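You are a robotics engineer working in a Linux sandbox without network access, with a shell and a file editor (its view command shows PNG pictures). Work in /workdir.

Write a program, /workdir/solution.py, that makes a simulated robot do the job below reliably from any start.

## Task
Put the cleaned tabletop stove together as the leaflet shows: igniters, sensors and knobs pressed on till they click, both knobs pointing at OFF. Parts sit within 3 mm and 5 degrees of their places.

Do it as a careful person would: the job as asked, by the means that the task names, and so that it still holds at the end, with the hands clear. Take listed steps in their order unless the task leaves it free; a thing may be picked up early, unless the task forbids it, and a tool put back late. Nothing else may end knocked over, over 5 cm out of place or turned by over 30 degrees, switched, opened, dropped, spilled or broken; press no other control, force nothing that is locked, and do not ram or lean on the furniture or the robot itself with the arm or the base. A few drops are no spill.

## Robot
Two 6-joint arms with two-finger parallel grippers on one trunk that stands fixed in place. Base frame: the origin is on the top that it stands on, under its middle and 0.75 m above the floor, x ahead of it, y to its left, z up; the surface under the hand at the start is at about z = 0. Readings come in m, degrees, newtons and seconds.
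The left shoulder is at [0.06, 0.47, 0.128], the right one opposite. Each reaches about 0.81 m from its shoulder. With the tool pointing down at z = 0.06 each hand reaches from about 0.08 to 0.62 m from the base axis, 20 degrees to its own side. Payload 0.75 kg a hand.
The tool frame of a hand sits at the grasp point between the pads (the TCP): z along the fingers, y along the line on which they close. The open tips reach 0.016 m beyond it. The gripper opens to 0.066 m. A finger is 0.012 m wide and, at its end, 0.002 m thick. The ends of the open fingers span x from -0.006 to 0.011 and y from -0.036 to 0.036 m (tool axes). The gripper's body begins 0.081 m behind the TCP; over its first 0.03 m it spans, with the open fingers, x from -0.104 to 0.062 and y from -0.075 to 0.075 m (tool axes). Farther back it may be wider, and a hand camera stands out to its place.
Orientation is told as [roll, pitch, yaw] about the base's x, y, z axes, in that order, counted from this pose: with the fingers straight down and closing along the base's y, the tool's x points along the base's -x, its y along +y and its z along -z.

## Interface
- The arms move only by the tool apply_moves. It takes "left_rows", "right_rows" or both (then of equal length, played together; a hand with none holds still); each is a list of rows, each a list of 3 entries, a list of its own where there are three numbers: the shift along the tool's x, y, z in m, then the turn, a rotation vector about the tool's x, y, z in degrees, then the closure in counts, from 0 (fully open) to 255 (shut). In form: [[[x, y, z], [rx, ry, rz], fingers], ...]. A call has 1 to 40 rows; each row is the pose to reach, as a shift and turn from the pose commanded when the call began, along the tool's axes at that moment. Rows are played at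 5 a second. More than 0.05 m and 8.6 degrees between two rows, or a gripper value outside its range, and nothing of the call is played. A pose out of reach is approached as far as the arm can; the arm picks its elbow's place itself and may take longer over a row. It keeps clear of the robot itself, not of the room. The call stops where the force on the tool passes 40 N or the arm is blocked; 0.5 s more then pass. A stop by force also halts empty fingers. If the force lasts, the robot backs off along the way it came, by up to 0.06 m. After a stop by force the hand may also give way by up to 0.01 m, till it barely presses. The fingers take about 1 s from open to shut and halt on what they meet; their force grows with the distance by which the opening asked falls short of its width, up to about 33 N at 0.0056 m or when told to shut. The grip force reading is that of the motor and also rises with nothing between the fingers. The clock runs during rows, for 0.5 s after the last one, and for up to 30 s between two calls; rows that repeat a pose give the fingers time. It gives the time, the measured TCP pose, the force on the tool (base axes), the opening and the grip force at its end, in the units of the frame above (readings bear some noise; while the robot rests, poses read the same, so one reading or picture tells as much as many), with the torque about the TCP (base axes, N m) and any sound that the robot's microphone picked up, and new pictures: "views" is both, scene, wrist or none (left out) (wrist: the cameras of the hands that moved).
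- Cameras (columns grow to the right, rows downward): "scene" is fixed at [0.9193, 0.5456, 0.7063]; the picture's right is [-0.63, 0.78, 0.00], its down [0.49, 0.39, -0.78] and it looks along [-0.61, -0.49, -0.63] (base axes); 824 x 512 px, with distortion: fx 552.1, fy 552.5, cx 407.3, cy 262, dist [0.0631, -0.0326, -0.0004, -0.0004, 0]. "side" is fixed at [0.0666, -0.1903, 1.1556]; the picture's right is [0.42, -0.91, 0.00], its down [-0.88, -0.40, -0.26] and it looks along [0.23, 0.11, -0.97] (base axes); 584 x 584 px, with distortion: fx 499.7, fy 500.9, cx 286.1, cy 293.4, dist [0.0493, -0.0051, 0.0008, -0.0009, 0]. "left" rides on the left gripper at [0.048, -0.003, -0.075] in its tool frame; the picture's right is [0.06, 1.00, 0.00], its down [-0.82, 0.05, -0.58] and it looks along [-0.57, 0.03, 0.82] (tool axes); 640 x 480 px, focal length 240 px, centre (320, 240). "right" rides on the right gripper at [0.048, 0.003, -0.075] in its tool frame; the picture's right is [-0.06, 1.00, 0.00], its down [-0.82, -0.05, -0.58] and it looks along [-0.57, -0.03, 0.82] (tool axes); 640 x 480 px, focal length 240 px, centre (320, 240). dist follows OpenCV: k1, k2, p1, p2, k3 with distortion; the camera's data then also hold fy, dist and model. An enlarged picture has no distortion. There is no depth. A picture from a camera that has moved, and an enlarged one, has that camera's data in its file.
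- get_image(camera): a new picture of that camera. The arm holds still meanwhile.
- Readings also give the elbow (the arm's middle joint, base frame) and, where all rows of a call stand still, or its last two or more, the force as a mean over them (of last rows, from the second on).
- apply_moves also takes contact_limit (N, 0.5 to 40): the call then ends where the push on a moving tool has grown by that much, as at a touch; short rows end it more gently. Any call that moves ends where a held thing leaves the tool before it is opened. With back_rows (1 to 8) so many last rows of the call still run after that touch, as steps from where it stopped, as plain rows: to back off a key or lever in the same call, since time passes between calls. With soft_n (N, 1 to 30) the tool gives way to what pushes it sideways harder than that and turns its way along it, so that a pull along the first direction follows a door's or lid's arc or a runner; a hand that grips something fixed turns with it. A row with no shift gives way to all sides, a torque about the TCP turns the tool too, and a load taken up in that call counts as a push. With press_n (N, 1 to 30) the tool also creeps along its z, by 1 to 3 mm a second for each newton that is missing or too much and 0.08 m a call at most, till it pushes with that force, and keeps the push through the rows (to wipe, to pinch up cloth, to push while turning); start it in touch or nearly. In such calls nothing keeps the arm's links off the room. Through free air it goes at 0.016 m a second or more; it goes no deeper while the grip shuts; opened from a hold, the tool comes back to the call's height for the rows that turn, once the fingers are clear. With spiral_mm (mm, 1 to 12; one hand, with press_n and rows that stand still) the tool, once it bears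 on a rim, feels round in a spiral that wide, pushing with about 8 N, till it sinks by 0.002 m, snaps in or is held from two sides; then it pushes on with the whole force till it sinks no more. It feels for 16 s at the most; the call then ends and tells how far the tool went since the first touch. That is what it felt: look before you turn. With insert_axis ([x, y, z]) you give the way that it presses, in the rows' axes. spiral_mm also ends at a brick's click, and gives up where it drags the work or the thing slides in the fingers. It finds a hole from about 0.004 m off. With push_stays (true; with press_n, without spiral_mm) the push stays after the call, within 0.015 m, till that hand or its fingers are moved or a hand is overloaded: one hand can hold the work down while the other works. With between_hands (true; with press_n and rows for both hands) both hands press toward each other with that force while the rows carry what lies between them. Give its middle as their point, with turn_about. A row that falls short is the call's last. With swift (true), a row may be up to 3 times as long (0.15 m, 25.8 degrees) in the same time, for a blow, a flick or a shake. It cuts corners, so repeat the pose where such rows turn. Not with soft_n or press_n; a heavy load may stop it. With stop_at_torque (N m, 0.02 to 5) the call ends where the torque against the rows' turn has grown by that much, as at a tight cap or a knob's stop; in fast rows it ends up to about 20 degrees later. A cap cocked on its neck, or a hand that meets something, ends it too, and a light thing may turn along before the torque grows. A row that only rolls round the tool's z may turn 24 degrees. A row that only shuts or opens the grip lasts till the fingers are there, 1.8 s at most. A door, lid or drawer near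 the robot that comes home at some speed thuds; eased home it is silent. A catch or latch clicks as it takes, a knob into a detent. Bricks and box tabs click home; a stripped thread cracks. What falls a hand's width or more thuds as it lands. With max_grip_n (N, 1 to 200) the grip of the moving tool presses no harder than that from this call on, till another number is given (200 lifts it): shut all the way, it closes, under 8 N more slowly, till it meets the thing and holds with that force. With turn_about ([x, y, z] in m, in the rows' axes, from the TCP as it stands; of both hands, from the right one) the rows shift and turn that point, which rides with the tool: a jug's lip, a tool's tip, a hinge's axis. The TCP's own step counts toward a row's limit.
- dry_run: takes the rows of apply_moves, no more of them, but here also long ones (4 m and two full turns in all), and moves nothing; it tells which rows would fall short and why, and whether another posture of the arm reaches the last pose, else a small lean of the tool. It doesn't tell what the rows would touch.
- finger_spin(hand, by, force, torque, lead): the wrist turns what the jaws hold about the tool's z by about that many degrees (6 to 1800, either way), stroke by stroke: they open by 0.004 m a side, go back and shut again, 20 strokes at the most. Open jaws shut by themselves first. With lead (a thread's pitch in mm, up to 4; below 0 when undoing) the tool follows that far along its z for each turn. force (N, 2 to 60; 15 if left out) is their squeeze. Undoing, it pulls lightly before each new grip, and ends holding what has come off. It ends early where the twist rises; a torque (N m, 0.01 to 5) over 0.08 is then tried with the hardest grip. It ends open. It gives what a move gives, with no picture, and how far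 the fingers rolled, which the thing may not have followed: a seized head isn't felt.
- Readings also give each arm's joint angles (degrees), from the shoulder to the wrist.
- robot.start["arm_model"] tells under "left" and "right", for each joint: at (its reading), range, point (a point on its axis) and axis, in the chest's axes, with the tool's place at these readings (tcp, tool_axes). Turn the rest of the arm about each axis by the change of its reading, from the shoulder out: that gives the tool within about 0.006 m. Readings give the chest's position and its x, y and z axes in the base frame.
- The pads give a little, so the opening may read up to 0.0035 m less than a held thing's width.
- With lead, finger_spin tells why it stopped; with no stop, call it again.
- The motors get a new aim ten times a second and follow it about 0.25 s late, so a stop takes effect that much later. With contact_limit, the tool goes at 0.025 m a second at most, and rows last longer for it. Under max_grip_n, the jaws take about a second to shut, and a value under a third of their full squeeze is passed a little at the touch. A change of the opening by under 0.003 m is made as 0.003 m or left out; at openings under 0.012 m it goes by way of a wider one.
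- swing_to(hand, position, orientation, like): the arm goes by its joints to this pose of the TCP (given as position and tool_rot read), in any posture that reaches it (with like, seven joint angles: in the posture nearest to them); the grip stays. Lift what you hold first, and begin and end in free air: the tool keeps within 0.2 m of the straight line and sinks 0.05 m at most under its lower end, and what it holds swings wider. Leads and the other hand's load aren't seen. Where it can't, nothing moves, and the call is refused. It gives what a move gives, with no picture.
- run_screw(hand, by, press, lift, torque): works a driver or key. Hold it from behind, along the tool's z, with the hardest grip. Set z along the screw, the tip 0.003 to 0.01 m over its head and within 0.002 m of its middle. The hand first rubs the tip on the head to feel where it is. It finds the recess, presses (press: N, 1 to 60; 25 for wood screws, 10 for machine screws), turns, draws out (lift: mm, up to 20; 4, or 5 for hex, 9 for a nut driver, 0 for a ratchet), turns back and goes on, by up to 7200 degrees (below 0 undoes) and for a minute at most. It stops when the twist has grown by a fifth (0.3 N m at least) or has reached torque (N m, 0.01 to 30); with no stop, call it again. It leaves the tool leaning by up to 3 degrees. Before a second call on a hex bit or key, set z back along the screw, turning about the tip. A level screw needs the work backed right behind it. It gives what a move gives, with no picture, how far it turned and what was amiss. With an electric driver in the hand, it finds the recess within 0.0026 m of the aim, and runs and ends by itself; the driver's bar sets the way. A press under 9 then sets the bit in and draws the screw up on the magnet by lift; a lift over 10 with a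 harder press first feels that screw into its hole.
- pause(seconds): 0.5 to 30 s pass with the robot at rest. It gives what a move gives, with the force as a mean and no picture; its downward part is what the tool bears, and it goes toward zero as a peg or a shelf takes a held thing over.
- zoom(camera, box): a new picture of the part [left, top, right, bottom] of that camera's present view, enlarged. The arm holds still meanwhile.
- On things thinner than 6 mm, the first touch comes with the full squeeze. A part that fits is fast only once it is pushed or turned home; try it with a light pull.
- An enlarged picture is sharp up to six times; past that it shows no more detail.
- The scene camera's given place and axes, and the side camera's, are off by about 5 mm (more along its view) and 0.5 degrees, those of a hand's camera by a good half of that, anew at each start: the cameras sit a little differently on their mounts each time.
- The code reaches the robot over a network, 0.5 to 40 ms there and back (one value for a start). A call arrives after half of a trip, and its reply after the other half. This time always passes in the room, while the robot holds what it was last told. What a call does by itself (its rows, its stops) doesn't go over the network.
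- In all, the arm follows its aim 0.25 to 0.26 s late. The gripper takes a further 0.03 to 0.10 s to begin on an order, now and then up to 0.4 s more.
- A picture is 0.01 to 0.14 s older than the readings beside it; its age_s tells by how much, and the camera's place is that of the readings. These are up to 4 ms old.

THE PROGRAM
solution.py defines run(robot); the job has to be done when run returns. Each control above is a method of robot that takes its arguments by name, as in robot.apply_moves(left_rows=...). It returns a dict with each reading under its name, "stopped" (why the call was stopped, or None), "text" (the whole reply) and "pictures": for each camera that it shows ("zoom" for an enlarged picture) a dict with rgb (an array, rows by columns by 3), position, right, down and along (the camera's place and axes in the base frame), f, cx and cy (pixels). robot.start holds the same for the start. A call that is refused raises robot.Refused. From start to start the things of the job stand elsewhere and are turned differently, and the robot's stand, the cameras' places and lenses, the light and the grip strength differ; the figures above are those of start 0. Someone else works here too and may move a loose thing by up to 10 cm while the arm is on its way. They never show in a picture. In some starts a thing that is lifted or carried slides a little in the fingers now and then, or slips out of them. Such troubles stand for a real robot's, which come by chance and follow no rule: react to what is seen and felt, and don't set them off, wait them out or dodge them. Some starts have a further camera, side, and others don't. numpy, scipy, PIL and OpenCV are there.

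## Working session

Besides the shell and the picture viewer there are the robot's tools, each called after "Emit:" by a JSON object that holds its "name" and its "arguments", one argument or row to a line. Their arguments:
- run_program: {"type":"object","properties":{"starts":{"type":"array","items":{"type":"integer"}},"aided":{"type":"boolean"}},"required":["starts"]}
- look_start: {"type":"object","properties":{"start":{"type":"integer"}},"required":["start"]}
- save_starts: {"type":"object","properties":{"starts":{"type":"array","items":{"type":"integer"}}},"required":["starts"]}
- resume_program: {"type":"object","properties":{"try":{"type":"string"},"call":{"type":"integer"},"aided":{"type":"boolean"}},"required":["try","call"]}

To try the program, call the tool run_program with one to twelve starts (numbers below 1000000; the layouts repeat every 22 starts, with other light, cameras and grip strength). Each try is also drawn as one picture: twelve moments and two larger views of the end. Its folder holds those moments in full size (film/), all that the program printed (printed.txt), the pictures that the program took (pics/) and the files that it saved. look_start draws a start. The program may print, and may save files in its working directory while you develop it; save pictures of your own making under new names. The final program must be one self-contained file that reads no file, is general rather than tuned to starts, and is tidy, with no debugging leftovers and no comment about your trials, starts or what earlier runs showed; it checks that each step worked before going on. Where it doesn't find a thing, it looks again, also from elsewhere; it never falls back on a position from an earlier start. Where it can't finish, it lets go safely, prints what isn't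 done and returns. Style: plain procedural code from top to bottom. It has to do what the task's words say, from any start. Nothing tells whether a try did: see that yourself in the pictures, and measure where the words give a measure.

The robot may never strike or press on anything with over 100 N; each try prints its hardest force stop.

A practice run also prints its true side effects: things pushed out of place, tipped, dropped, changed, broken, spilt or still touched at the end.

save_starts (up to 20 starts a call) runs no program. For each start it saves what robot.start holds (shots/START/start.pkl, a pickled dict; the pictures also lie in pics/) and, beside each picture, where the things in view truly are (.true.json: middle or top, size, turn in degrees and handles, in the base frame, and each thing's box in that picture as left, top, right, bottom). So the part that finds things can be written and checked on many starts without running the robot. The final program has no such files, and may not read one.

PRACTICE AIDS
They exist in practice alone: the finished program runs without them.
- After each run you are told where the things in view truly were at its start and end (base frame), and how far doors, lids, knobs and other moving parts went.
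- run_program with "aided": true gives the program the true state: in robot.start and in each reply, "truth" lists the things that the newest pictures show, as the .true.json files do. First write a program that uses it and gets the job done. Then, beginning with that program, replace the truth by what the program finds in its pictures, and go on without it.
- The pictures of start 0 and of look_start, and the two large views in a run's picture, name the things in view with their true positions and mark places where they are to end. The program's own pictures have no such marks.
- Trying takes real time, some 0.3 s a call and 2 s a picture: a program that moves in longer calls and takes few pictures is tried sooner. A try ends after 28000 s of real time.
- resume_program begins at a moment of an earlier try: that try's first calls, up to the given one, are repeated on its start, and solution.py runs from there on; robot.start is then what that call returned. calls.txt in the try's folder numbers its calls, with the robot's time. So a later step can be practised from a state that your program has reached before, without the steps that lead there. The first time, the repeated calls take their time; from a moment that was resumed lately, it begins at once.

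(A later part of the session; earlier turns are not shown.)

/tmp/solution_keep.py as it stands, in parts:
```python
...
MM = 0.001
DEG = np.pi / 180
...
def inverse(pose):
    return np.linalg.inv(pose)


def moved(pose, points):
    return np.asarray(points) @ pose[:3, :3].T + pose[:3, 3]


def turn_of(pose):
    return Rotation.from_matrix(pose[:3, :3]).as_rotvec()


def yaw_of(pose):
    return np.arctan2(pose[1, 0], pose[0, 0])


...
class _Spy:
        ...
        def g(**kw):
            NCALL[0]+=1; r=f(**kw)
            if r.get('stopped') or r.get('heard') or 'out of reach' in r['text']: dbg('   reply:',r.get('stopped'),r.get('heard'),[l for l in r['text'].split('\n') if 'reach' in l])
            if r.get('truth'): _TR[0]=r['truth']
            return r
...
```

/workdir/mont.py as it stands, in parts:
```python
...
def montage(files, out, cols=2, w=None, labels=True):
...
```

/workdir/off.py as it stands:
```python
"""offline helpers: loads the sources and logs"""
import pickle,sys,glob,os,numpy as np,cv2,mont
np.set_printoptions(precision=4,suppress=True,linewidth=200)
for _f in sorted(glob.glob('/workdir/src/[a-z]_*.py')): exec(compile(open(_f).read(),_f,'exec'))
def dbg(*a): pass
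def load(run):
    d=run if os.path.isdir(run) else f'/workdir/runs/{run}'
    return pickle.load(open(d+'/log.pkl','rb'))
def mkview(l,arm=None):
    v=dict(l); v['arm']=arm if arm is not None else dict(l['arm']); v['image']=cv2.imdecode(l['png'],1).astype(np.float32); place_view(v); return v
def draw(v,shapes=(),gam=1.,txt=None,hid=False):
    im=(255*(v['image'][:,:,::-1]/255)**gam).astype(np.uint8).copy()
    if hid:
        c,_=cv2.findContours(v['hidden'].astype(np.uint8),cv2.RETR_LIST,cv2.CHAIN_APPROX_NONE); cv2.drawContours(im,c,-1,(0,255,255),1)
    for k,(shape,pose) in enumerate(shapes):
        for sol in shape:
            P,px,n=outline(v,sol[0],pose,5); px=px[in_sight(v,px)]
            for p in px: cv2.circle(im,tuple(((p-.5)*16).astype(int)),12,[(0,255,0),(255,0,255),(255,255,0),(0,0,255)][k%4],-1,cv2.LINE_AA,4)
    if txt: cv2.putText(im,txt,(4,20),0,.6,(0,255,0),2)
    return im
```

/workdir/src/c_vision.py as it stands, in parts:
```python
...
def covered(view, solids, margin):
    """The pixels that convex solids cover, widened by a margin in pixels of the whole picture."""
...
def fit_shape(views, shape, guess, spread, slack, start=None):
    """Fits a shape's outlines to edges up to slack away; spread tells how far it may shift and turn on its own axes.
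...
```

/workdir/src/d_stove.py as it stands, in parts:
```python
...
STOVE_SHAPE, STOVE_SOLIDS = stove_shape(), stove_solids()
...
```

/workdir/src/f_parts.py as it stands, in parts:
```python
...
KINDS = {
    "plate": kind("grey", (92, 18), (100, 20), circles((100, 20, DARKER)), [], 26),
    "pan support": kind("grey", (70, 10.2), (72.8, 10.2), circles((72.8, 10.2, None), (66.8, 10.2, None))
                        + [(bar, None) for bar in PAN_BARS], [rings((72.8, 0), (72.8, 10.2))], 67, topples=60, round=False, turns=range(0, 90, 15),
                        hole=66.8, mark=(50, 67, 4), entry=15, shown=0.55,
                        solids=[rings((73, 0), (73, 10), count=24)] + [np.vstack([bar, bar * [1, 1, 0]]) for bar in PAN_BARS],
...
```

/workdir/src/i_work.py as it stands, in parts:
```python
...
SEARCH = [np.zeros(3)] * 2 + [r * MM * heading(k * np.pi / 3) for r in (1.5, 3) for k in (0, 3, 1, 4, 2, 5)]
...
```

```bash
cd /workdir && python3 tmp/st.py 023 | cut -c1-200; sed -n '/== igniter right/,/check/p' runs/025_start88/dbg.txt | head -50 | cut -c1-160; diff <(sed -n '/^def take/,/^def recover/p' runs/023_start66/solution.py) <(sed -n '/^def take/,/^def recover/p' solution.py) | head -120
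```

```text
flame sensor  n24 retries 1 | hand share 0.78 min 0.69 | rest z 2.3±0.7 [1.1 3.6] | check 0.78 min 0.68 off 0.5 max 1.6 | press 18 max 21, again 0
igniter       n24 retries 7 | hand share 0.72 min 0.52 | rest z 3.0±1.0 [1.5 4.7] | check 0.81 min 0.53 off 0.5 max 1.3 | press 16 max 20, again 0
drip ring     n23 retries 0 | hand share 0.73 min 0.45 | rest z -0.5±1.0 [-3.6 0.8] | check 0.85 min 0.77 off 0.7 max 1.5 
burner base   n22 retries 2 | hand share 0.84 min 0.71 | rest z 0.3±0.4 [-0.5 1.2] | check 0.86 min 0.76 off 0.6 max 0.9 
flame ring    n22 retries 0 | hand share 0.85 min 0.76 | rest z 0.0±0.4 [-0.8 1.0] | check 0.89 min 0.82 off 0.9 max 1.8 
burner cap    n23 retries 0 | hand share 0.94 min 0.88 | rest z -0.3±0.4 [-0.9 0.6] | check 0.96 min 0.86 off 1.4 max 2.6 
pan support   n20 retries 0 | hand share 0.75 min 0.67 | rest z -0.8±0.8 [-3.4 0.2] | check 0.74 min 0.63 off 1.1 max 2.4 
bezel         n20 retries 1 | hand share 0.90 min 0.75 | rest z -0.5±0.6 [-1.9 0.8] | check 0.96 min 0.91 off 0.7 max 1.2 
knob          n20 retries 1 | hand share 0.87 min 0.75 | rest z 1.6±1.0 [0.2 4.8] | check 0.90 min 0.87 off 0.7 max 1.8 | press 20 max 26, again 0
023/66 81 flame sensor r 0 rests [9.0, 1.2] hand [(29, 0.82, 0.7, 0.0, -0.3)]  1
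023/66 148 igniter r 0 rests [10.6, 10.1, 10.0, 2.4] hand [(38, 0.75, 0.6, 1.0, -0.3)]  1
023/66 296 small burner base r 0 rests [15.8, 15.9, 16.2, 0.1] hand [(60, 0.83, -0.4, 0.0, -0.8)]  
023/67 140 igniter r 0 rests [10.3, 9.7, 9.2, 9.3, 9.7, 9.7, 9.7, 2.1] hand [(38, 0.69, 1.7, 0.9, -0.6)]  1
023/67 266 drip ring r 0 rests [] hand []   drip ring it was not found drip ring it was not found drip ring it was not found drip ring it was not found drip ring it was not found drip ring it was not 
023/68 422 pan support r 8 rests [-0.3] hand [(81, 0.81, -0.3, 0.2, -0.3)] [(82, 0.72, np.float64(2.6)), (83, 0.77, np.float64(2.1))] 
023/69 109 igniter r -8 rests [10.6, 9.7, 9.8, 1.5] hand [(34, 0.77, -0.4, 0.8, -1.1)]  1
023/69 346 large burner cap l -36 rests [-0.2] hand [(69, 0.95, -0.6, 1.1, -0.6)] [(70, 0.98, np.float64(2.5)), (71, 0.96, np.float64(2.3))] 
023/69 399 pan support r -23 rests [] hand []   pan support stopped in row 7 (right hand): the held
023/69 525 knob r -8 rests [11.5, 11.3, 11.2, 11.0, 11.0, 10.0, 10.7, 10.5, 10.7, 10.7, 12.5, 1.5] hand [(97, 0.87, -0.9, 1.2, 0.2)]  1
023/70 136 igniter r 0 rests [10.3, 10.2, 2.1] hand [(37, 0.87, 3.4, 0.6, -0.2)]  1
023/70 352 large burner cap l -16 rests [-0.6] hand [(67, 0.93, -0.3, 0.2, -0.1)] [(68, 0.97, np.float64(2.4)), (69, 1.0, np.float64(2.6))]  large burner cap it does not sit right
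023/71 147 igniter r 0 rests [10.3, 10.1, 9.7, 2.0] hand [(40, 0.72, 0.4, 0.7, -0.3)]  1
023/71 373 large burner cap l 16 rests [] hand []   large burner cap stopped in row 12 (left hand): the
023/71 389 large burner cap l -16 rests [] hand []   large burner cap stopped in row 24 (left hand): the
023/72 242 small burner base r 0 rests [15.7, 0.4] hand [(54, 0.86, 0.5, -0.2, -0.8)]  
023/73 442 bezel l -16 rests [4.7, -1.3] hand [(82, 0.94, -0.3, 0.7, 0.7)]  
023/75 382 pan support r -23 rests [] hand []   pan support it has shifted in the fingers
023/75 398 pan support r -23 rests [] hand []   pan support it was not found pan support it was not found pan support it was not found pan support it was not found pan support it was not found pan sup
023/77 138 igniter r -8 rests [11.1, 2.0] hand [(37, 0.56, 0.0, 1.7, -1.5)]  1
023/79 110 igniter r 8 rests [11.8, 4.7] hand [(34, 0.52, -0.2, 2.0, 0.4)]  1
[(-36, 11), (-30, 4), (-23, 10), (-16, 31), (-8, 29), (0, 94), (8, 15), (16, 3), (23, 1)]
141 == igniter right 0.0 pitch 0 [ 0.184 -0.077  0.003]
151 lowered 4 [ 0.307 -0.412 -0.061] [ 0.14   0.061 -0.192]
152 gap 0.0108 0.0112 33.0
154 in hand 40 0.7 0.8 [0.7 1.  2.9] [ 1.1 -0.   0.1] 0.0108
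158 lowered 4 [ 0.086 -0.149  0.546] [-0.207 -0.132  0.046]
159   sink [ 0.4 -0.  10.7] 1.5
160   sink [0.4 0.1 9.5] 8.1
161 rests [0.4 0.2 9.5] 9.8 2.2
163 in hand 41 0.84 0.86 [-0.199 -0.033  0.437] [-0.24   0.336  0.005] 0.0108
168 lowered 5 [-0.029  0.03  -0.158] [-0.256 -0.099 -0.148]
169   sink [ 0.1  0.2 10.8] 1.7
170   sink [0.1 0.3 9.1] 7.8
171 rests [0.1 0.3 9. ] 7.9 1.0
173 in hand 42 0.8 0.81 [ 0.148  0.008 -0.287] [-0.161 -0.02   0.008] 0.0108
177 lowered 4 [-0.171  0.008 -0.052] [ 0.126  0.107 -0.153]
178   sink [ 0.1  0.2 10.5] 1.9
179   sink [-0.1  0.1  9.4] 8.9
180 rests [-0.   0.1  9.2] 10.5 2.1
182 in hand 43 0.86 0.86 [ 0.046  0.024 -0.144] [-0.095 -0.184  0.002] 0.0108
187 lowered 5 [ 0.6  0.9 -1.1] [ 0.396 -0.338  0.061]
188   sink [-0.2 -0.3  9.3] 1.4
189   sink [-0.2 -0.3  9.3] 7.2
190 rests [-0.2 -0.3  9.2] 10.0 -0.3
192 in hand 44 0.84 0.85 [ 0.034 -0.052 -0.017] [ 0.132  0.142 -0.002] 0.0108
196 lowered 4 [-0.356  0.017  0.067] [-0.125  0.006 -0.158]
197   sink [-0.2  0.2 11.1] 1.5
198   sink [0.  0.2 9.4] 7.1
199 rests [0.  0.3 9.4] 9.1 1.8
201 in hand 45 0.81 0.81 [ 0.  0. -0.] [0.056 0.09  0.006] 0.0108
207 lowered 6 [0.104 0.037 0.454] [ 0.124 -0.356  0.052]
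208   sink [-1.  -1.1  9.7] 0.6
209   sink [-1.  -1.1  9.7] 4.9
210   sink [-0.8 -0.9  9.6] 9.5
211 rests [-0.6 -0.7  9.6] 11.3 2.2
213 in hand 46 0.85 0.85 [-0.055  0.006  0.055] [-0.052  0.02   0.004] 0.0108
217 lowered 4 [ 0.15  -0.058 -0.099] [ 0.027 -0.248 -0.058]
218   sink [-0.8 -0.9  9.5] 3.4
219   sink [-0.8 -0.9  9.5] 7.1
220 rests [-0.7 -0.9  9.4] 9.6 1.6
222 in hand 47 0.76 0.76 [ 0.104 -0.05  -0.062] [0.146 0.267 0.002] 0.0108
226 lowered 4 [-1.  -0.9  0.9] [-0.379 -0.304 -0.258]
227   sink [-0.6 -0.5 11. ] 0.4
228   sink [1.9 1.9 9.9] 1.1
229   sink [1.9 2.  9.6] 8.1
230 rests [1.9 2.  9.6] 8.5 0.2
232 in hand 48 0.85 0.85 [-0.089  0.061  0.028] [-0.229 -0.258  0.01 ] 0.0108
236 lowered 4 [-0.112  0.215 -0.003] [ 0.066  0.253 -0.079]
237   sink [ 0.   0.5 10.4] 1.5
238   sink [-0.2 -0.   9.4] 10.4
239 rests [-0.1  0.1  9.4] 12.1 1.5
267c267
< def fit_shape(view, shape, guess, spread, slack, start=None):
---
> def fit_shape(views, shape, guess, spread, slack, start=None):
272c272,275
<     scale = view["f"] / np.linalg.norm(moved(guess, shape[0][0].mean(0)) - view["camera"][:3, 3])
---
>     def misfits(y):
>         return np.concatenate([misfit(view, match, guess @ pose_of(y[:3], y[3:])) for view, match in zip(views, matches)])
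> 
>     scale = views[0]["f"] / np.linalg.norm(moved(guess, shape[0][0].mean(0)) - views[0]["camera"][:3, 3])
276,279c279,281
<         match = match_edges(view, shape, guess @ pose_of(x[:3], x[3:]), reach)
<         x = best_fit(lambda y: misfit(view, match, guess @ pose_of(y[:3], y[3:])) / (reach / 4), spread, x, 2)
<     pose = guess @ pose_of(x[:3], x[3:])
<     return pose, (np.abs(misfit(view, match, pose)) < near).sum() / match[3]
---
>         matches = [match_edges(view, shape, guess @ pose_of(x[:3], x[3:]), reach) for view in views]
>         x = best_fit(lambda y: misfits(y) / (reach / 4), spread, x, 2)
>     return guess @ pose_of(x[:3], x[3:]), (np.abs(misfits(x)) < near).sum() / sum(match[3] for match in matches)
367c369
<     fits = [fit_shape(view, STOVE_SHAPE, guess, [0.02] * 3 + [0.08] * 3, 0.018, np.array([0, 0, 0, a, b, 0]) * DEG)
---
>     fits = [fit_shape([view], STOVE_SHAPE, guess, [0.02] * 3 + [0.08] * 3, 0.018, np.array([0, 0, 0, a, b, 0]) * DEG)
452a455
> HUES = {"grey": (0, 180), "blue": (220, 40), "yellow": (51.5, 18.5), "copper": (22.5, 10.5), "red": (336, 36)}
456c459
< def kind(colour, face, rim, shape, height, **more):
---
> def kind(colour, face, rim, shape, sides, height, **more):
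461c464,465
<     return dict(dict(colour=colour, face=face, rim=rim, shape=shape, hole=0, mark=None, clicks=0,
---
>     return dict(dict(colour=colour, face=face, rim=rim, shape=shape, sides=[(solid, None) for solid in sides], hole=0, mark=None, clicks=0,
>                      topples=180, shown=0.3, round=True, turns=[0], loose_grips=more.get("grips"),
471c475,476
<     return kind(colour, (4.3, 25.5), (6.1, 24), shape, 34, clicks=19, entry=10, grips=[(0, 0, 12, 0, 11.2, 23)])
---
>     sides = [rings((6.1, 0), (6.1, 24), (3.5, 27), count=24), rings((1.4, 27), (1.2, 34), count=12)]
>     return kind(colour, (4.3, 25.5), (6.1, 24), shape, sides, 34, clicks=19, entry=10, grips=[(0, 0, 12, 0, 11.2, 23)])
476c481,482
<     return kind("grey", (r - 2, 28), (r - 0.3, 28), shape, 28, entry=17, grips=[(0, 0, 22.5, 0, 2 * r - 1.3, 66)])
---
>     sides = [rings((r - 0.3, 17), (r - 0.3, 28)), rings((8.7, 0), (8.7, 17))]
>     return kind("grey", (r - 2, 28), (r - 0.3, 28), shape, sides, 28, entry=17, grips=[(0, 0, 19.5, 0, 2 * r - 1.3, 66)])
481c487,488
<     return kind("yellow", (r - 5, 16), (r - 0.3, 16), shape, 16, entry=5.5, grips=[(0, 0, 9, 0, 2 * r - 1.3, 66)])
---
>     sides = [rings((r - 0.3, 5.5), (r - 0.3, 16)), rings((r - 5.3, 0), (r - 5.3, 5.5))]
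>     return kind("yellow", (r - 5, 16), (r - 0.3, 16), shape, sides, 16, entry=5.5, grips=[(0, 0, 7.5, 0, 2 * r - 1.3, 66)])
486c493,494
<     return kind("blue", (r / 2, 13), (r + 0.6, 9), shape, 14, entry=5, grips=[(0, 0, 6, 0, 2 * r - 0.9, 66)])
---
>     sides = [shape[0][0], rings((r - 11.5, 0), (r - 11.5, 5))]
>     return kind("blue", (r / 2, 13), (r + 0.6, 9), shape, sides, 14, entry=5, grips=[(0, 0, 4, 0, 2 * r - 0.9, 66)])
494c502
<     "plate": kind("grey", (92, 18), (100, 20), circles((100, 20, DARKER)), 26),
---
>     "plate": kind("grey", (92, 18), (100, 20), circles((100, 20, DARKER)), [], 26),
496c504,505
<                         + [(bar, None) for bar in PAN_BARS], 67, hole=66.8, mark=(50, 67, 4), entry=15,
---
>                         + [(bar, None) for bar in PAN_BARS], [rings((72.8, 0), (72.8, 10.2))], 67, topples=60, round=False, turns=range(0, 90, 15),
>                         hole=66.8, mark=(50, 67, 4), entry=15, shown=0.55,
498,499c507,509
<                         grips=[(-48, 0, 54, 180, 5.4, 24)]),
<     "drip ring": kind("grey", (52, 3), (65.1, 15), circles((65.1, 15, None), (62.5, 15, None), (46.7, 3, None)), 15, hole=46.7, entry=4.8,
---
>                         grips=[(48, 0, 54, 0, 5.4, 24)]),
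>     "drip ring": kind("grey", (52, 3), (65.1, 15), circles((65.1, 15, None), (62.5, 15, None), (46.7, 3, None)),
>                       [rings((64, 0), (65.1, 15)), rings((46.7, 0))], 15, topples=60, hole=46.7, entry=4.8,
505,508c515,520
<                                              (block((1.9, 15.6), (-1.7, 1.7), (25,)), LESS_WHITE)], 25,
<                  mark=(9, 25, 1), clicks=1.5, entry=12, grips=[(0, 0, 15.5, yaw, 8.6, 22) for yaw in (0, 180)]),
<     "bezel": kind("grey", (15, 8), (21, 8), circles((21, 8, None), (8.5, 8, None)), 8, entry=8,
<                   grips=[(0, 0, 3.5, 0, 40.7, 55)]),
---
>                                              (block((1.9, 15.6), (-1.7, 1.7), (25,)), LESS_WHITE)],
>                  [rings((18, 0), (18, 11.7)), block((-16, 16), (-4.5, 4.5), (11.7, 25))], 25,
>                  mark=(9, 25, 1), clicks=1.5, entry=12, turns=range(0, 180, 45), loose_grips=[(0, 0, 4, 0, 35.5, 50)],
>                  grips=[(0, 0, 15.5, yaw, 8.6, 22) for yaw in (0, 180)]),
>     "bezel": kind("grey", (15, 8), (21, 8), circles((21, 8, None), (8.5, 8, None)), [rings((21, 0), (21, 8))], 8, entry=8,
>                   grips=[(0, 0, 2, 0, 40.7, 55)]),
519,524c531,536
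< def colour_name(colour, table):
<     """Names a colour by how it differs from the dark grey of the table beside it."""
<     hue, saturation, value = cv2.cvtColor((colour / table)[None, None], cv2.COLOR_RGB2HSV)[0, 0]
<     if saturation < 0.3:
<         return "grey" if value > 1.12 else "dark"
<     return "blue" if 180 < hue < 260 else "yellow" if 33 < hue < 70 else "copper" if 12 < hue <= 33 else "red"
---
> def coloured(colours, grey, name):
>     """Which of these colours go by that name, judged against something dark grey in the same light."""
>     hue, saturation, value = cv2.split(cv2.cvtColor(np.atleast_2d(colours / grey).reshape(-1, 1, 3), cv2.COLOR_RGB2HSV))
>     middle, width = HUES[name]
>     fits = (saturation < 0.3) & (value > 1.12) if name == "grey" else (saturation > 0.3) & (abs(wrapped(hue - middle, 360)) < width)
>     return fits.reshape(colours.shape[:-1])
538c550
<     return fit_shape(view, part["shape"], guess, spread, slack)
---
>     return fit_shape([view], part["shape"], guess, spread, slack)
543c555
<     return colour_name(face, table) == part["colour"]
---
>     return coloured(face, table, part["colour"])
565c577
< FURTHER_SPOTS = [(x, y, 0.3) for x in (0.14, 0.26, 0.38, 0.5) for y in (0.08, 0.2, 0.32, 0.44, 0.56)]
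---
> FURTHER_SPOTS = [(x, y, 0.3) for x in (0.14, 0.26, 0.38, 0.5, 0.62) for y in (0.08, 0.2, 0.32, 0.44, 0.56)]
570c582
<     things = [dict(name=name, pose=None, seen=False, fitted=False)
---
>     things = [dict(name=name, pose=None, seen=False, fallen=False, fitted=False)
597c609
<         if thing["fitted"] or any(arm["load"] is thing for arm in world["arms"]):
---
>         if thing["fitted"] or thing["fallen"] or any(arm["load"] is thing for arm in world["arms"]):
611a624,634
> def look_at(world, arm, spot, distance, lean=0.0, sideways=0.0):
>     """A picture of a spot from above, or None if the hand has no room there."""
```

```bash
cd /workdir && cat tmp/ih.py; grep -h "== igniter\|== flame sensor" runs/023_*/dbg.txt runs/025_*/dbg.txt | awk '{print $3,$4,$5}{print $NF}' | paste - - | sed 's/]//' | awk '{k=$1" "($1=="flame"?$3:$2); s[k]+=$NF; n[k]++} END{for(k in s) print k, n[k], s[k]/n[k]*1000}'; python3 tmp/ih.py 025/88/40 025/88/41 025/88/45 025/93/37 025/92/37 023/67/38 023/66/38 023/66/29
```

```text
import sys; sys.path.insert(0,'/workdir')
from off import *
ims=[]
for a in sys.argv[1:]:
    r,s,i=a.split('/'); L=load('%s_start%s'%(r,s)); l=L['views'][int(i)]; v=mkview(l); P=v['hand']@l['arm']['in_hand']; part=KINDS[l['load']]
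    nx=next((x for x in L['views'][int(i)+1:] if x['arm']['name']==l['arm']['name']),l); Q=v['hand']@nx['arm']['in_hand']
    px=project(v,moved(P,part['solids'][0])); c=px.mean(0); h=int(np.ptp(px,axis=0).max()*.62)+8; k=460/(2*h)
    w=dict(v); M=np.array([[k,0,k*(h-c[0]+.5)-.5],[0,k,k*(h-c[1]+.5)-.5]]); w.update(image=cv2.warpAffine(v['image'],M,(460,460),flags=cv2.INTER_CUBIC).clip(0,255),f=v['f']*k,centre=(v['centre']-c+h)*k); place_view(w)
    ims.append(draw(w,[(part['shape'],P),(part['shape'],Q)],1,a))
mont.montage(ims,'tmp/a.png',4,460)
flame right 36 0.222222
igniter right 22 33.1818
igniter left 11 20.1818
```

View /workdir/tmp/a.png

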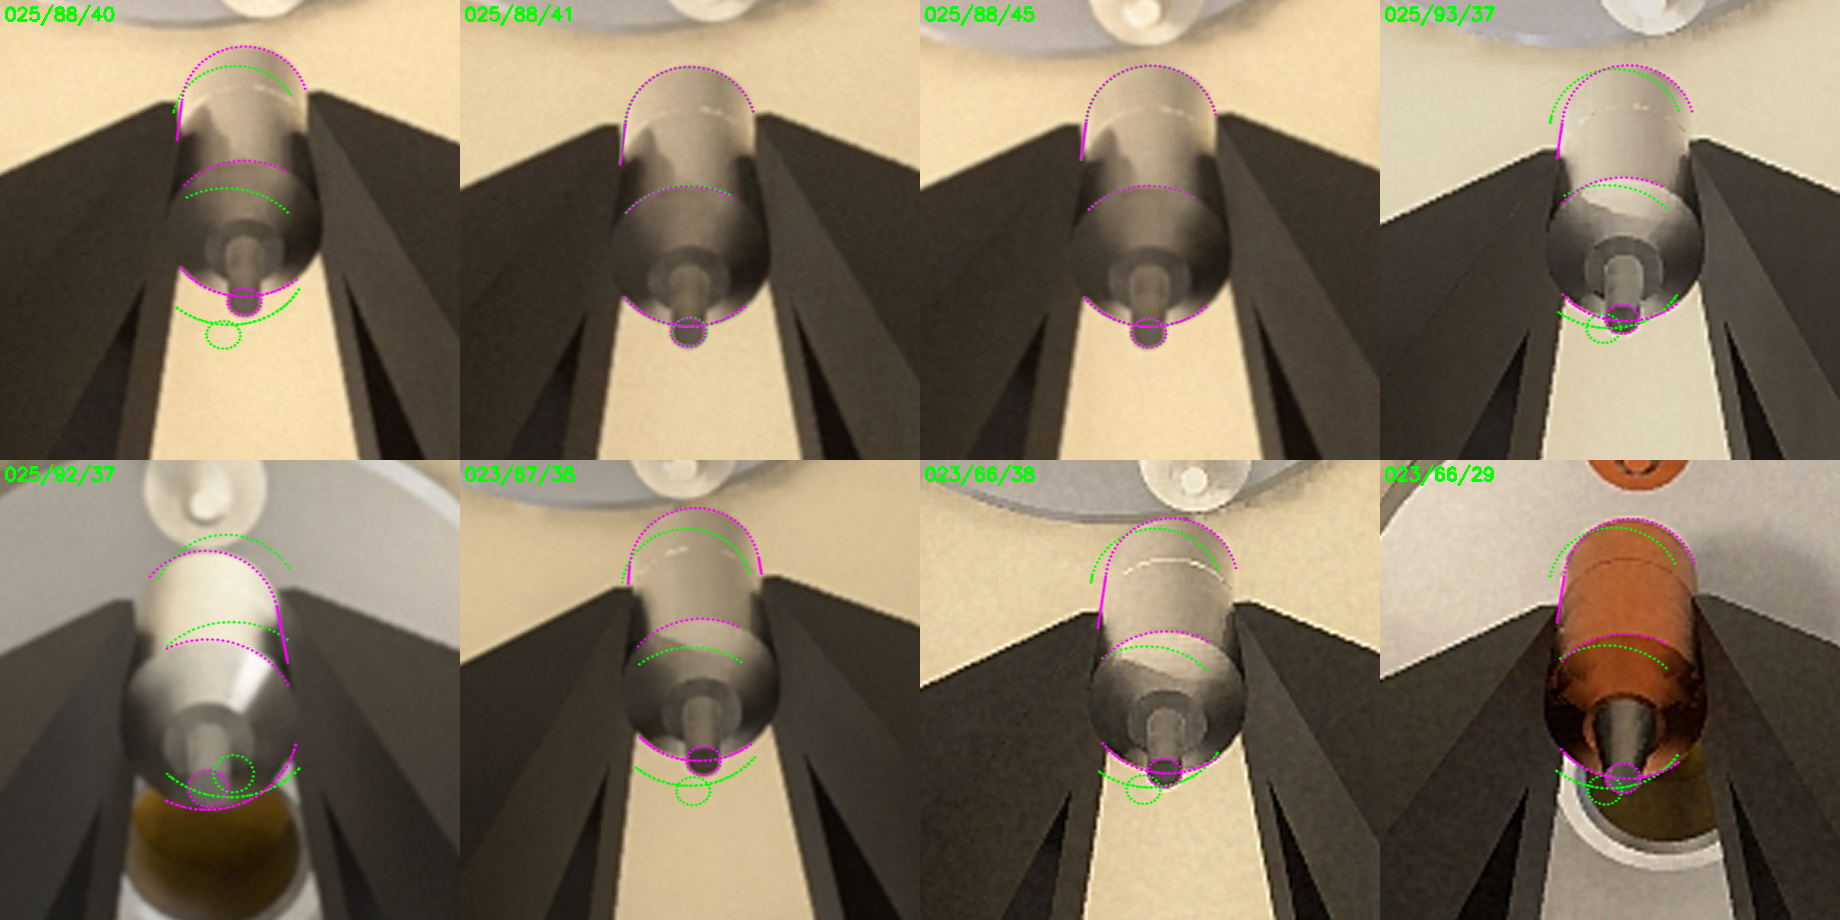

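```bash
cd /workdir && cat > tmp/pg.py <<'E'
import sys,glob,re; sys.path.insert(0,'/workdir')
from off import *
for d in sorted(sum((glob.glob('/workdir/runs/%s_*'%a) for a in sys.argv[1].split(',')),[])):
    cur=None; L=None
    for l in open(d+'/dbg.txt'):
        m=re.match(r'(\d+) == (.*) (left|right) (\S+) pitch (\S+) \[(.*)\]',l); g=[np.array(x.split(),float) for x in re.findall(r'\[([-\d. e]*?)\]',l)]
        if m: cur=m.groups(); rests=[]; hand=[]
        if not cur or not re.search(sys.argv[2],cur[1]): continue
        if ' rests ' in l: rests.append(g[0])
        if ' in hand ' in l: hand.append((int(l.split()[3]),g[0],g[1]))
        if ' check ' in l and rests:
            L=L or load(d); v=mkview(L['views'][hand[0][0]]); q=v['joints']/DEG
            e=SEARCH[len(rests)-1]/MM+rests[-1]; R=v['hand'][:3,:3]
            # where the camera sees the bare socket
            print(d.split('_start')[1],cur[1][:7],cur[2][0],'p',cur[4],'n',len(rests),'in',e.round(1),'seen',g[0][:2].round(1),'hand-frame diff',(R.T@np.r_[e[:2]-g[0][:2],0]).round(1)[:2],'z0',cur[5].split()[-1],'slip',hand[0][1].round(1),hand[0][2].round(1)[:2],'yaw',round(yaw_of(v['hand'])/DEG),'q',q.round()[3:]); cur=None
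E
python3 tmp/pg.py 023,025 igniter | grep " r p"; python3 tmp/pg.py 023 sensor | head -12
```

```text
66 igniter r p 0 n 4 in [-1.8 -0.9  2.4] seen [-0.6  0.1] hand-frame diff [0.3 1.5] z0 0.002 slip [0.6 1.5 1. ] [ 0.2 -0.3] yaw -61 q [  2.  81. -76.]
67 igniter r p 0 n 8 in [ 2.  -2.1  2.1] seen [0.1 0. ] hand-frame diff [ 2.7 -0.5] z0 0. slip [1.7 0.8 0.9] [ 0.  -0.6] yaw -61 q [ -0.  81. -70.]
68 igniter r p 8 n 1 in [-1.7  0.9  2.7] seen [0.1 1.3] hand-frame diff [-0.6  1.8] z0 0. slip [-2.8 -0.2  1. ] [0.1 0.3] yaw -60 q [ -8.  91. -72.]
69 igniter r p -8 n 4 in [-2.4  0.2  1.5] seen [-0.   0.6] hand-frame diff [-0.8  2.3] z0 0.002 slip [-0.4  1.5  0.8] [-0.5 -1.1] yaw -61 q [  9.  88. -70.]
69 igniter r p -8 n 1 in [ 0.8 -0.2  3.3] seen [ 0.5 -0.8] hand-frame diff [0.2 0.6] z0 0.001 slip [-0.8  1.2  1.1] [-0.2 -0.2] yaw 134 q [-6. 71. 88.]
70 igniter r p 0 n 3 in [ 2.9 -1.7  2.1] seen [-0.1  0.1] hand-frame diff [ 3.1 -1.7] z0 0.001 slip [3.4 0.2 0.6] [ 0.1 -0.2] yaw -60 q [ -1.  83. -75.]
71 igniter r p -30 n 1 in [-0.8  0.9  3.5] seen [1.1 0.5] hand-frame diff [0.5 1.8] z0 0.001 slip [-1.3  1.2  1.1] [ 0.7 -0.7] yaw -119 q [ 1. 58. -2.]
71 igniter r p 0 n 4 in [-2.2 -0.4  2. ] seen [-0.1  0.3] hand-frame diff [-0.5  2.2] z0 0. slip [0.4 0.9 0.7] [ 0.3 -0.3] yaw -60 q [  1.  84. -73.]
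72 igniter r p -8 n 1 in [ 2.1 -0.8  3.9] seen [-0.1 -0.1] hand-frame diff [ 1.7 -1.5] z0 0.002 slip [-0.1 -0.9  0.6] [ 0.5 -1.2] yaw -60 q [  6.  89. -72.]
72 igniter r p 0 n 1 in [-0.2  1.3  4.1] seen [-0.1 -0.1] hand-frame diff [1.1 0.9] z0 0.002 slip [ 0.6 -0.7  0.5] [-0.1 -0.4] yaw 135 q [-1. 76. 79.]
73 igniter r p 0 n 1 in [ 0.9 -0.1  2.4] seen [ 0.  -0.5] hand-frame diff [-0.6  0.8] z0 0. slip [0.9 1.4 0.8] [0.  0.1] yaw 149 q [ 2. 80. 75.]
75 igniter r p -8 n 1 in [-0.7  1.5  3.8] seen [0.9 0.6] hand-frame diff [-1.3  1.3] z0 0.002 slip [-0.6 -0.3  1.3] [-0.2 -0.4] yaw -75 q [  2.  89. -52.]
75 igniter r p 0 n 1 in [-0.3 -0.3  3.7] seen [-0.4 -0.3] hand-frame diff [-0.   0.1] z0 0.002 slip [-0.7 -0.1  1.6] [-0.3 -0.4] yaw 134 q [-5. 76. 85.]
77 igniter r p -8 n 2 in [ 1.9 -1.   2. ] seen [0.3 0.7] hand-frame diff [ 2.3 -0.5] z0 0.002 slip [ 0.  -0.3  1.7] [ 0.  -1.5] yaw -60 q [  7.  82. -79.]
79 igniter r p 8 n 2 in [ 0.9 -0.7  4.7] seen [ 0.6 -0.3] hand-frame diff [-0.5  0.1] z0 0.002 slip [-0.2 -1.2  2. ] [0.3 0.4] yaw 120 q [  6.  90. 108.]
79 igniter r p 0 n 1 in [-0.9  1.8  4.5] seen [0.5 0.3] hand-frame diff [2. 0.] z0 0.004 slip [-1.6 -1.2  1.3] [ 0.6 -0.5] yaw 134 q [-1. 76. 81.]
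82 igniter r p -8 n 1 in [-1.5  0.6  2.6] seen [0.4 0.9] hand-frame diff [-0.7  1.8] z0 0.001 slip [-1.8  0.4  1.1] [ 0.5 -0.4] yaw -60 q [  1.  72. -81.]
88 igniter r p 0 n 14 in [ 1.5 -2.5  1.9] seen [0.  0.3] hand-frame diff [3.1 0.1] z0 0.003 slip [0.7 1.  2.9] [ 1.1 -0. ] yaw -61 q [  1.  81. -76.]
92 igniter r p 8 n 2 in [-1.9  0.5  2.7] seen [0.  0.3] hand-frame diff [ 1.5 -1.2] z0 0.001 slip [-1.7 -1.7  1.1] [ 0.4 -0.1] yaw 136 q [ 6. 83. 84.]
93 igniter r p -30 n 1 in [0.2 1.3 3.2] seen [1.1 0.1] hand-frame diff [-0.2  1.5] z0 0.001 slip [-1.1  1.2  0.5] [ 1.1 -1.3] yaw -134 q [-8. 60. 18.]
93 igniter r p 0 n 4 in [-1.9 -0.3  1.5] seen [-0.1 -0.1] hand-frame diff [-0.8  1.6] z0 0. slip [0.1 1.2 0.7] [ 0.3 -0.4] yaw -59 q [  1.  83. -74.]
66 flame s r p -16 n 1 in [-0.9  0.6  2.4] seen [0.5 0.3] hand-frame diff [0.4 1.4] z0 0. slip [-0.1  1.3  0.1] [ 0.4 -0.6] yaw -121 q [ 3. 72. -9.]
66 flame s r p 0 n 2 in [-1.2  0.9  1.2] seen [-0.3  0.4] hand-frame diff [0.3 1. ] z0 0. slip [0.7 1.4 0. ] [-0.3 -0.3] yaw -135 q [ 2. 77. -7.]
67 flame s r p -16 n 1 in [ 0.8 -0.4  1.4] seen [0.  0.2] hand-frame diff [ 0.1 -1. ] z0 0. slip [1.7 0.8 0.7] [ 0.3 -0.1] yaw -121 q [ 1. 72. -3.]
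67 flame s r p -8 n 1 in [ 0.1 -0.7  1.5] seen [0.1 0.1] hand-frame diff [ 0.5 -0.6] z0 -0. slip [ 2.1  0.8 -0.1] [ 0.4 -0.5] yaw -136 q [ 0. 67. -1.]
68 flame s r p -16 n 1 in [0.8 2.1 1.4] seen [1.2 0.4] hand-frame diff [-1.2  1.2] z0 0. slip [-1.2 -0.3  0.9] [-0.2  0.6] yaw -120 q [ 1. 79. -8.]
68 flame s r p 0 n 1 in [-0.9  0.9  2.7] seen [-0.2  0.5] hand-frame diff [0.2 0.7] z0 0. slip [ 0.1 -0.3  0.3] [ 0.2 -0.2] yaw -135 q [-1. 84. -6.]
69 flame s r p 0 n 1 in [-0.2  0.7  2.2] seen [0.2 0.1] hand-frame diff [-0.1  0.6] z0 -0. slip [0.2 1.3 0.8] [ 0.2 -0. ] yaw -136 q [ 1. 84.  4.]
69 flame s r p 0 n 1 in [-0.6  0.7  2.4] seen [-0.1  0.1] hand-frame diff [-0.   0.8] z0 -0. slip [0.6 1.5 0.2] [ 0.4 -0.5] yaw -136 q [  1.  71. -14.]
70 flame s r p -16 n 1 in [ 0.8 -1.3  2.1] seen [-0.1  0. ] hand-frame diff [ 0.7 -1.4] z0 0. slip [0.7 0.3 0.9] [-0.4 -0.7] yaw -120 q [ 0. 73. -8.]
70 flame s r p 0 n 1 in [ 0.4 -0.7  2.7] seen [-0.2  0.2] hand-frame diff [ 0.3 -1.1] z0 0.001 slip [0.6 0.4 0.5] [-0.2 -0.2] yaw -135 q [-1. 78. -6.]
71 flame s r p -16 n 1 in [-0.8  1.4  2.3] seen [0.2 0.3] hand-frame diff [-0.4  1.5] z0 -0. slip [-0.5  1.   0.5] [-0.  -0.3] yaw -120 q [ 3. 72. -6.]
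71 flame s r p 0 n 1 in [-1.3  0.9  1.8] seen [-0.5 -0.1] hand-frame diff [-0.1  1.2] z0 0. slip [0.5 1.2 0.1] [-0.2 -0.5] yaw -135 q [ 1. 78. -3.]
```

```bash
cd /workdir && cat > tmp/pg2.py <<'E'
import sys,glob,re; sys.path.insert(0,'/workdir')
from off import *
E=[]; ims=[]
for d in sorted(sum((glob.glob('/workdir/runs/%s_*'%a) for a in sys.argv[1].split(',')),[])):
    cur=None; L=None
    for l in open(d+'/dbg.txt'):
        m=re.match(r'(\d+) == (.*) (left|right) (\S+) pitch (\S+) \[(.*)\]',l); g=[np.array(x.split(),float) for x in re.findall(r'\[([-\d. e]*?)\]',l)]
        if m: cur=m.groups(); rests=[]; hand=[]
        if not cur or not re.search(sys.argv[2],cur[1]): continue
        if ' rests ' in l: rests.append(g[0])
        if ' in hand ' in l: hand.append((int(l.split()[3]),g[0],g[1]))
        if ' check ' in l and rests:
            L=L or load(d); lv=L['views'][hand[-1][0]]; v=mkview(lv); st=lv['stove']
            e=SEARCH[len(rests)-1]/MM+rests[-1]; R=v['hand'][:3,:3]
            P=v['hand']@lv['arm']['in_hand']; v['hidden']|=covered(v,[moved(P,s) for s in KINDS[cur[1]]['solids']],4)
            near=[(s,c) for s,c in STOVE_SHAPE[1:] if np.linalg.norm(moved(st,s).mean(0)[:2]-P[:2,3])<.06]
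            p,sh=fit_shape([v],near,st,[2*MM,2*MM,1e-6,1e-6,1e-6,1e-6],3*MM); s=(p-st)[:2,3]/MM
            E.append(np.r_[e[:2],s,g[0][:2]])
            if len(rests)>1: print(d.split('_start')[1],cur[1][:7],cur[2][0],'p',cur[4],'n',len(rests),'in',e.round(1),'stove seen',s.round(1),round(sh,2),'check',g[0][:2].round(1)); ims.append(draw(v,[(near,p)],txt=d[-2:]))
            cur=None
E=np.array(E); print(len(E),'rms in',np.sqrt((E[:,:2]**2).mean()),'minus seen',np.sqrt(((E[:,:2]-E[:,2:4])**2).mean()),'seen',np.sqrt((E[:,2:4]**2).mean()),'minus check',np.sqrt(((E[:,:2]-E[:,4:])**2).mean()))
mont.montage(ims[:8],'tmp/a.png',4,400)
E
python3 tmp/pg2.py 023,025 'igniter|sensor'
```

```text
66 flame s r p 0 n 2 in [-1.2  0.9  1.2] stove seen [-0.5 -0. ] 0.77 check [-0.3  0.4]
66 igniter r p 0 n 4 in [-1.8 -0.9  2.4] stove seen [-0.1 -0. ] 0.83 check [-0.6  0.1]
67 igniter r p 0 n 8 in [ 2.  -2.1  2.1] stove seen [0.4 0.1] 0.71 check [0.1 0. ]
69 igniter r p -8 n 4 in [-2.4  0.2  1.5] stove seen [0.3 0.6] 0.61 check [-0.   0.6]
70 igniter r p 0 n 3 in [ 2.9 -1.7  2.1] stove seen [0.1 0.1] 0.62 check [-0.1  0.1]
71 igniter r p 0 n 4 in [-2.2 -0.4  2. ] stove seen [ 0.  -0.1] 0.78 check [-0.1  0.3]
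77 igniter r p -8 n 2 in [ 1.9 -1.   2. ] stove seen [0.  0.4] 0.73 check [0.3 0.7]
79 igniter r p 8 n 2 in [ 0.9 -0.7  4.7] stove seen [0.5 0.5] 0.78 check [ 0.6 -0.3]
88 igniter r p 0 n 14 in [ 1.5 -2.5  1.9] stove seen [0.4 0.2] 0.65 check [0.  0.3]
92 igniter r p 8 n 2 in [-1.9  0.5  2.7] stove seen [-0.2  0.7] 0.51 check [0.  0.3]
93 igniter r p 0 n 4 in [-1.9 -0.3  1.5] stove seen [ 0.3 -0.3] 0.73 check [-0.1 -0.1]
65 rms in 1.0386338872503187 minus seen 1.0646492892475068 seen 0.4031563669217053 minus check 1.0479869474144006
```

View /workdir/tmp/a.png

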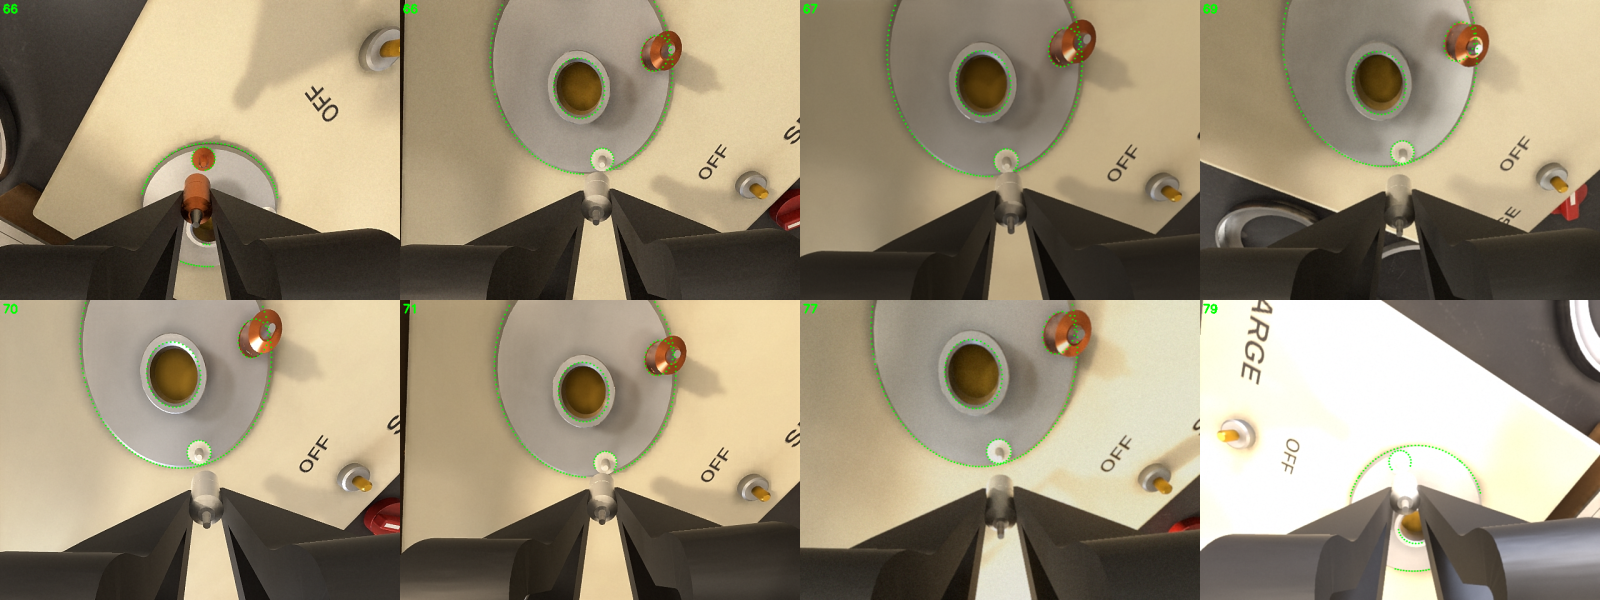

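```bash
cd /workdir && cat > tmp/pg3.py <<'E'
import sys,glob,re; sys.path.insert(0,'/workdir')
from off import *
for d in sorted(sum((glob.glob('/workdir/runs/%s_*'%a) for a in sys.argv[1].split(',')),[])):
    cur=None; L=None
    for l in open(d+'/dbg.txt'):
        m=re.match(r'(\d+) == (.*) (left|right) (\S+) pitch (\S+) \[(.*)\]',l); g=[np.array(x.split(),float) for x in re.findall(r'\[([-\d. e]*?)\]',l)]
        if m: cur=m.groups(); rests=[]; hand=[]
        if not cur or not re.search(sys.argv[2],cur[1]): continue
        if ' rests ' in l: rests.append(g[0])
        if ' in hand ' in l: hand.append((int(l.split()[3]),g[0],g[1]))
        if ' check ' in l and rests:
            L=L or load(d); i=hand[-1][0]; lv=L['views'][i]; v=mkview(lv); st=lv['stove']; nx=L['views'][i+1]
            e=SEARCH[len(rests)-1]/MM+rests[-1]
            P=v['hand']@nx['arm']['in_hand']; v['hidden']|=covered(v,[moved(P,s) for s in KINDS[cur[1]]['solids']],4)
            p,sh=fit_shape([v],STOVE_SHAPE,st,[4*MM]*3+[2*DEG]*3,3*MM); D=p@inverse(st)
            T=[t for t in lv['truth'] or [] if t['name']==cur[1] and t['centre'][2]>.1]
            if len(rests)>1 or len(sys.argv)>3: print(d.split('_start')[1],cur[1][:7],cur[2][0],'n',len(rests),'in',e.round(1),'6dof at plug',((moved(D,P[:3,3])-P[:3,3])/MM).round(1),(turn_of(D)/DEG).round(1),'%.2f'%sh,'tilt',(P[:2,2]/DEG).round(1),'truth',[(t['centre'],t['tilt']) for t in T],'offs',(lv['arm']['offsets']/DEG).round(1))
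            cur=None
E
python3 tmp/pg3.py 023,025 'igniter|sensor'
```

```text
66 flame s r n 2 in [-1.2  0.9  1.2] 6dof at plug [-0.4 -0.5 -0.6] [ 0.8  0.  -0.1] 0.83 tilt [0.6 0.8] truth [] offs [ 0.   0.3 -0.3 -1.8  1.2  2.6]
66 igniter r n 4 in [-1.8 -0.9  2.4] 6dof at plug [ 0.1  0.1 -0.3] [-0.1  0.3 -0. ] 0.84 tilt [-0.4 -0.1] truth [([0.404, -0.118, 0.117], 1)] offs [ 0.   0.3 -0.3 -1.8  1.2  2.6]
67 igniter r n 8 in [ 2.  -2.1  2.1] 6dof at plug [0.5 0.  0. ] [0.1 0.2 0. ] 0.72 tilt [-2.1  4.7] truth [([0.401, -0.117, 0.113], 6)] offs [-0.6  0.   0.2  0.1  1.1 -2.3]
69 igniter r n 4 in [-2.4  0.2  1.5] 6dof at plug [0.5 0.4 0.7] [0.1 0.1 0. ] 0.76 tilt [-0.1  0.7] truth [([0.404, -0.034, 0.118], 1)] offs [-0.2 -0.2  0.6 -1.5  2.   0.1]
70 igniter r n 3 in [ 2.9 -1.7  2.1] 6dof at plug [ 0.  -0.3  0.3] [ 0.5 -0.   0.1] 0.69 tilt [-0.1  0.1] truth [([0.399, -0.118, 0.122], 1)] offs [-0.4 -0.1 -0.1  1.5  0.1  1.8]
71 igniter r n 4 in [-2.2 -0.4  2. ] 6dof at plug [ 0.2 -0.  -0.4] [-0.   0.3  0.1] 0.80 tilt [0.1 0.2] truth [([0.404, -0.118, 0.115], 1)] offs [ 0.6 -0.   0.3 -1.2  0.1 -0.5]
77 igniter r n 2 in [ 1.9 -1.   2. ] 6dof at plug [-0.1  0.6  0.1] [-0.4 -0.2 -0.1] 0.76 tilt [ 1.7 -2.5] truth [([0.401, -0.117, 0.115], 2)] offs [ 0.2 -0.2 -0.2  0.3 -0.9  0.8]
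79 igniter r n 2 in [ 0.9 -0.7  4.7] 6dof at plug [0.6 0.8 0.2] [-0.5  0.2  0.2] 0.80 tilt [-6.   8.3] truth [([0.406, -0.037, 0.117], 0)] offs [-0.2  0.   0.   1.3  0.1  0. ]
88 igniter r n 14 in [ 1.5 -2.5  1.9] 6dof at plug [ 0.5  0.2 -0.1] [-0.   0.2 -0. ] 0.68 tilt [0.4 0.4] truth [([0.402, -0.118, 0.114], 1)] offs [-0.1  0.1 -0.2 -1.8  1.2  2.8]
92 igniter r n 2 in [-1.9  0.5  2.7] 6dof at plug [-1.   1.2  0.3] [-0.9 -0.8  0.5] 0.62 tilt [ 0.1 -0.2] truth [([0.404, -0.12, 0.118], 1)] offs [ 0.  -0.2  0.1  1.6 -0.1  1.9]
93 igniter r n 4 in [-1.9 -0.3  1.5] 6dof at plug [ 0.4 -0.4 -0.1] [0.3 0.2 0. ] 0.77 tilt [0.1 0.3] truth [([0.404, -0.116, 0.114], 1)] offs [ 0.6  0.1  0.1 -1.3  0.3 -0.6]
```

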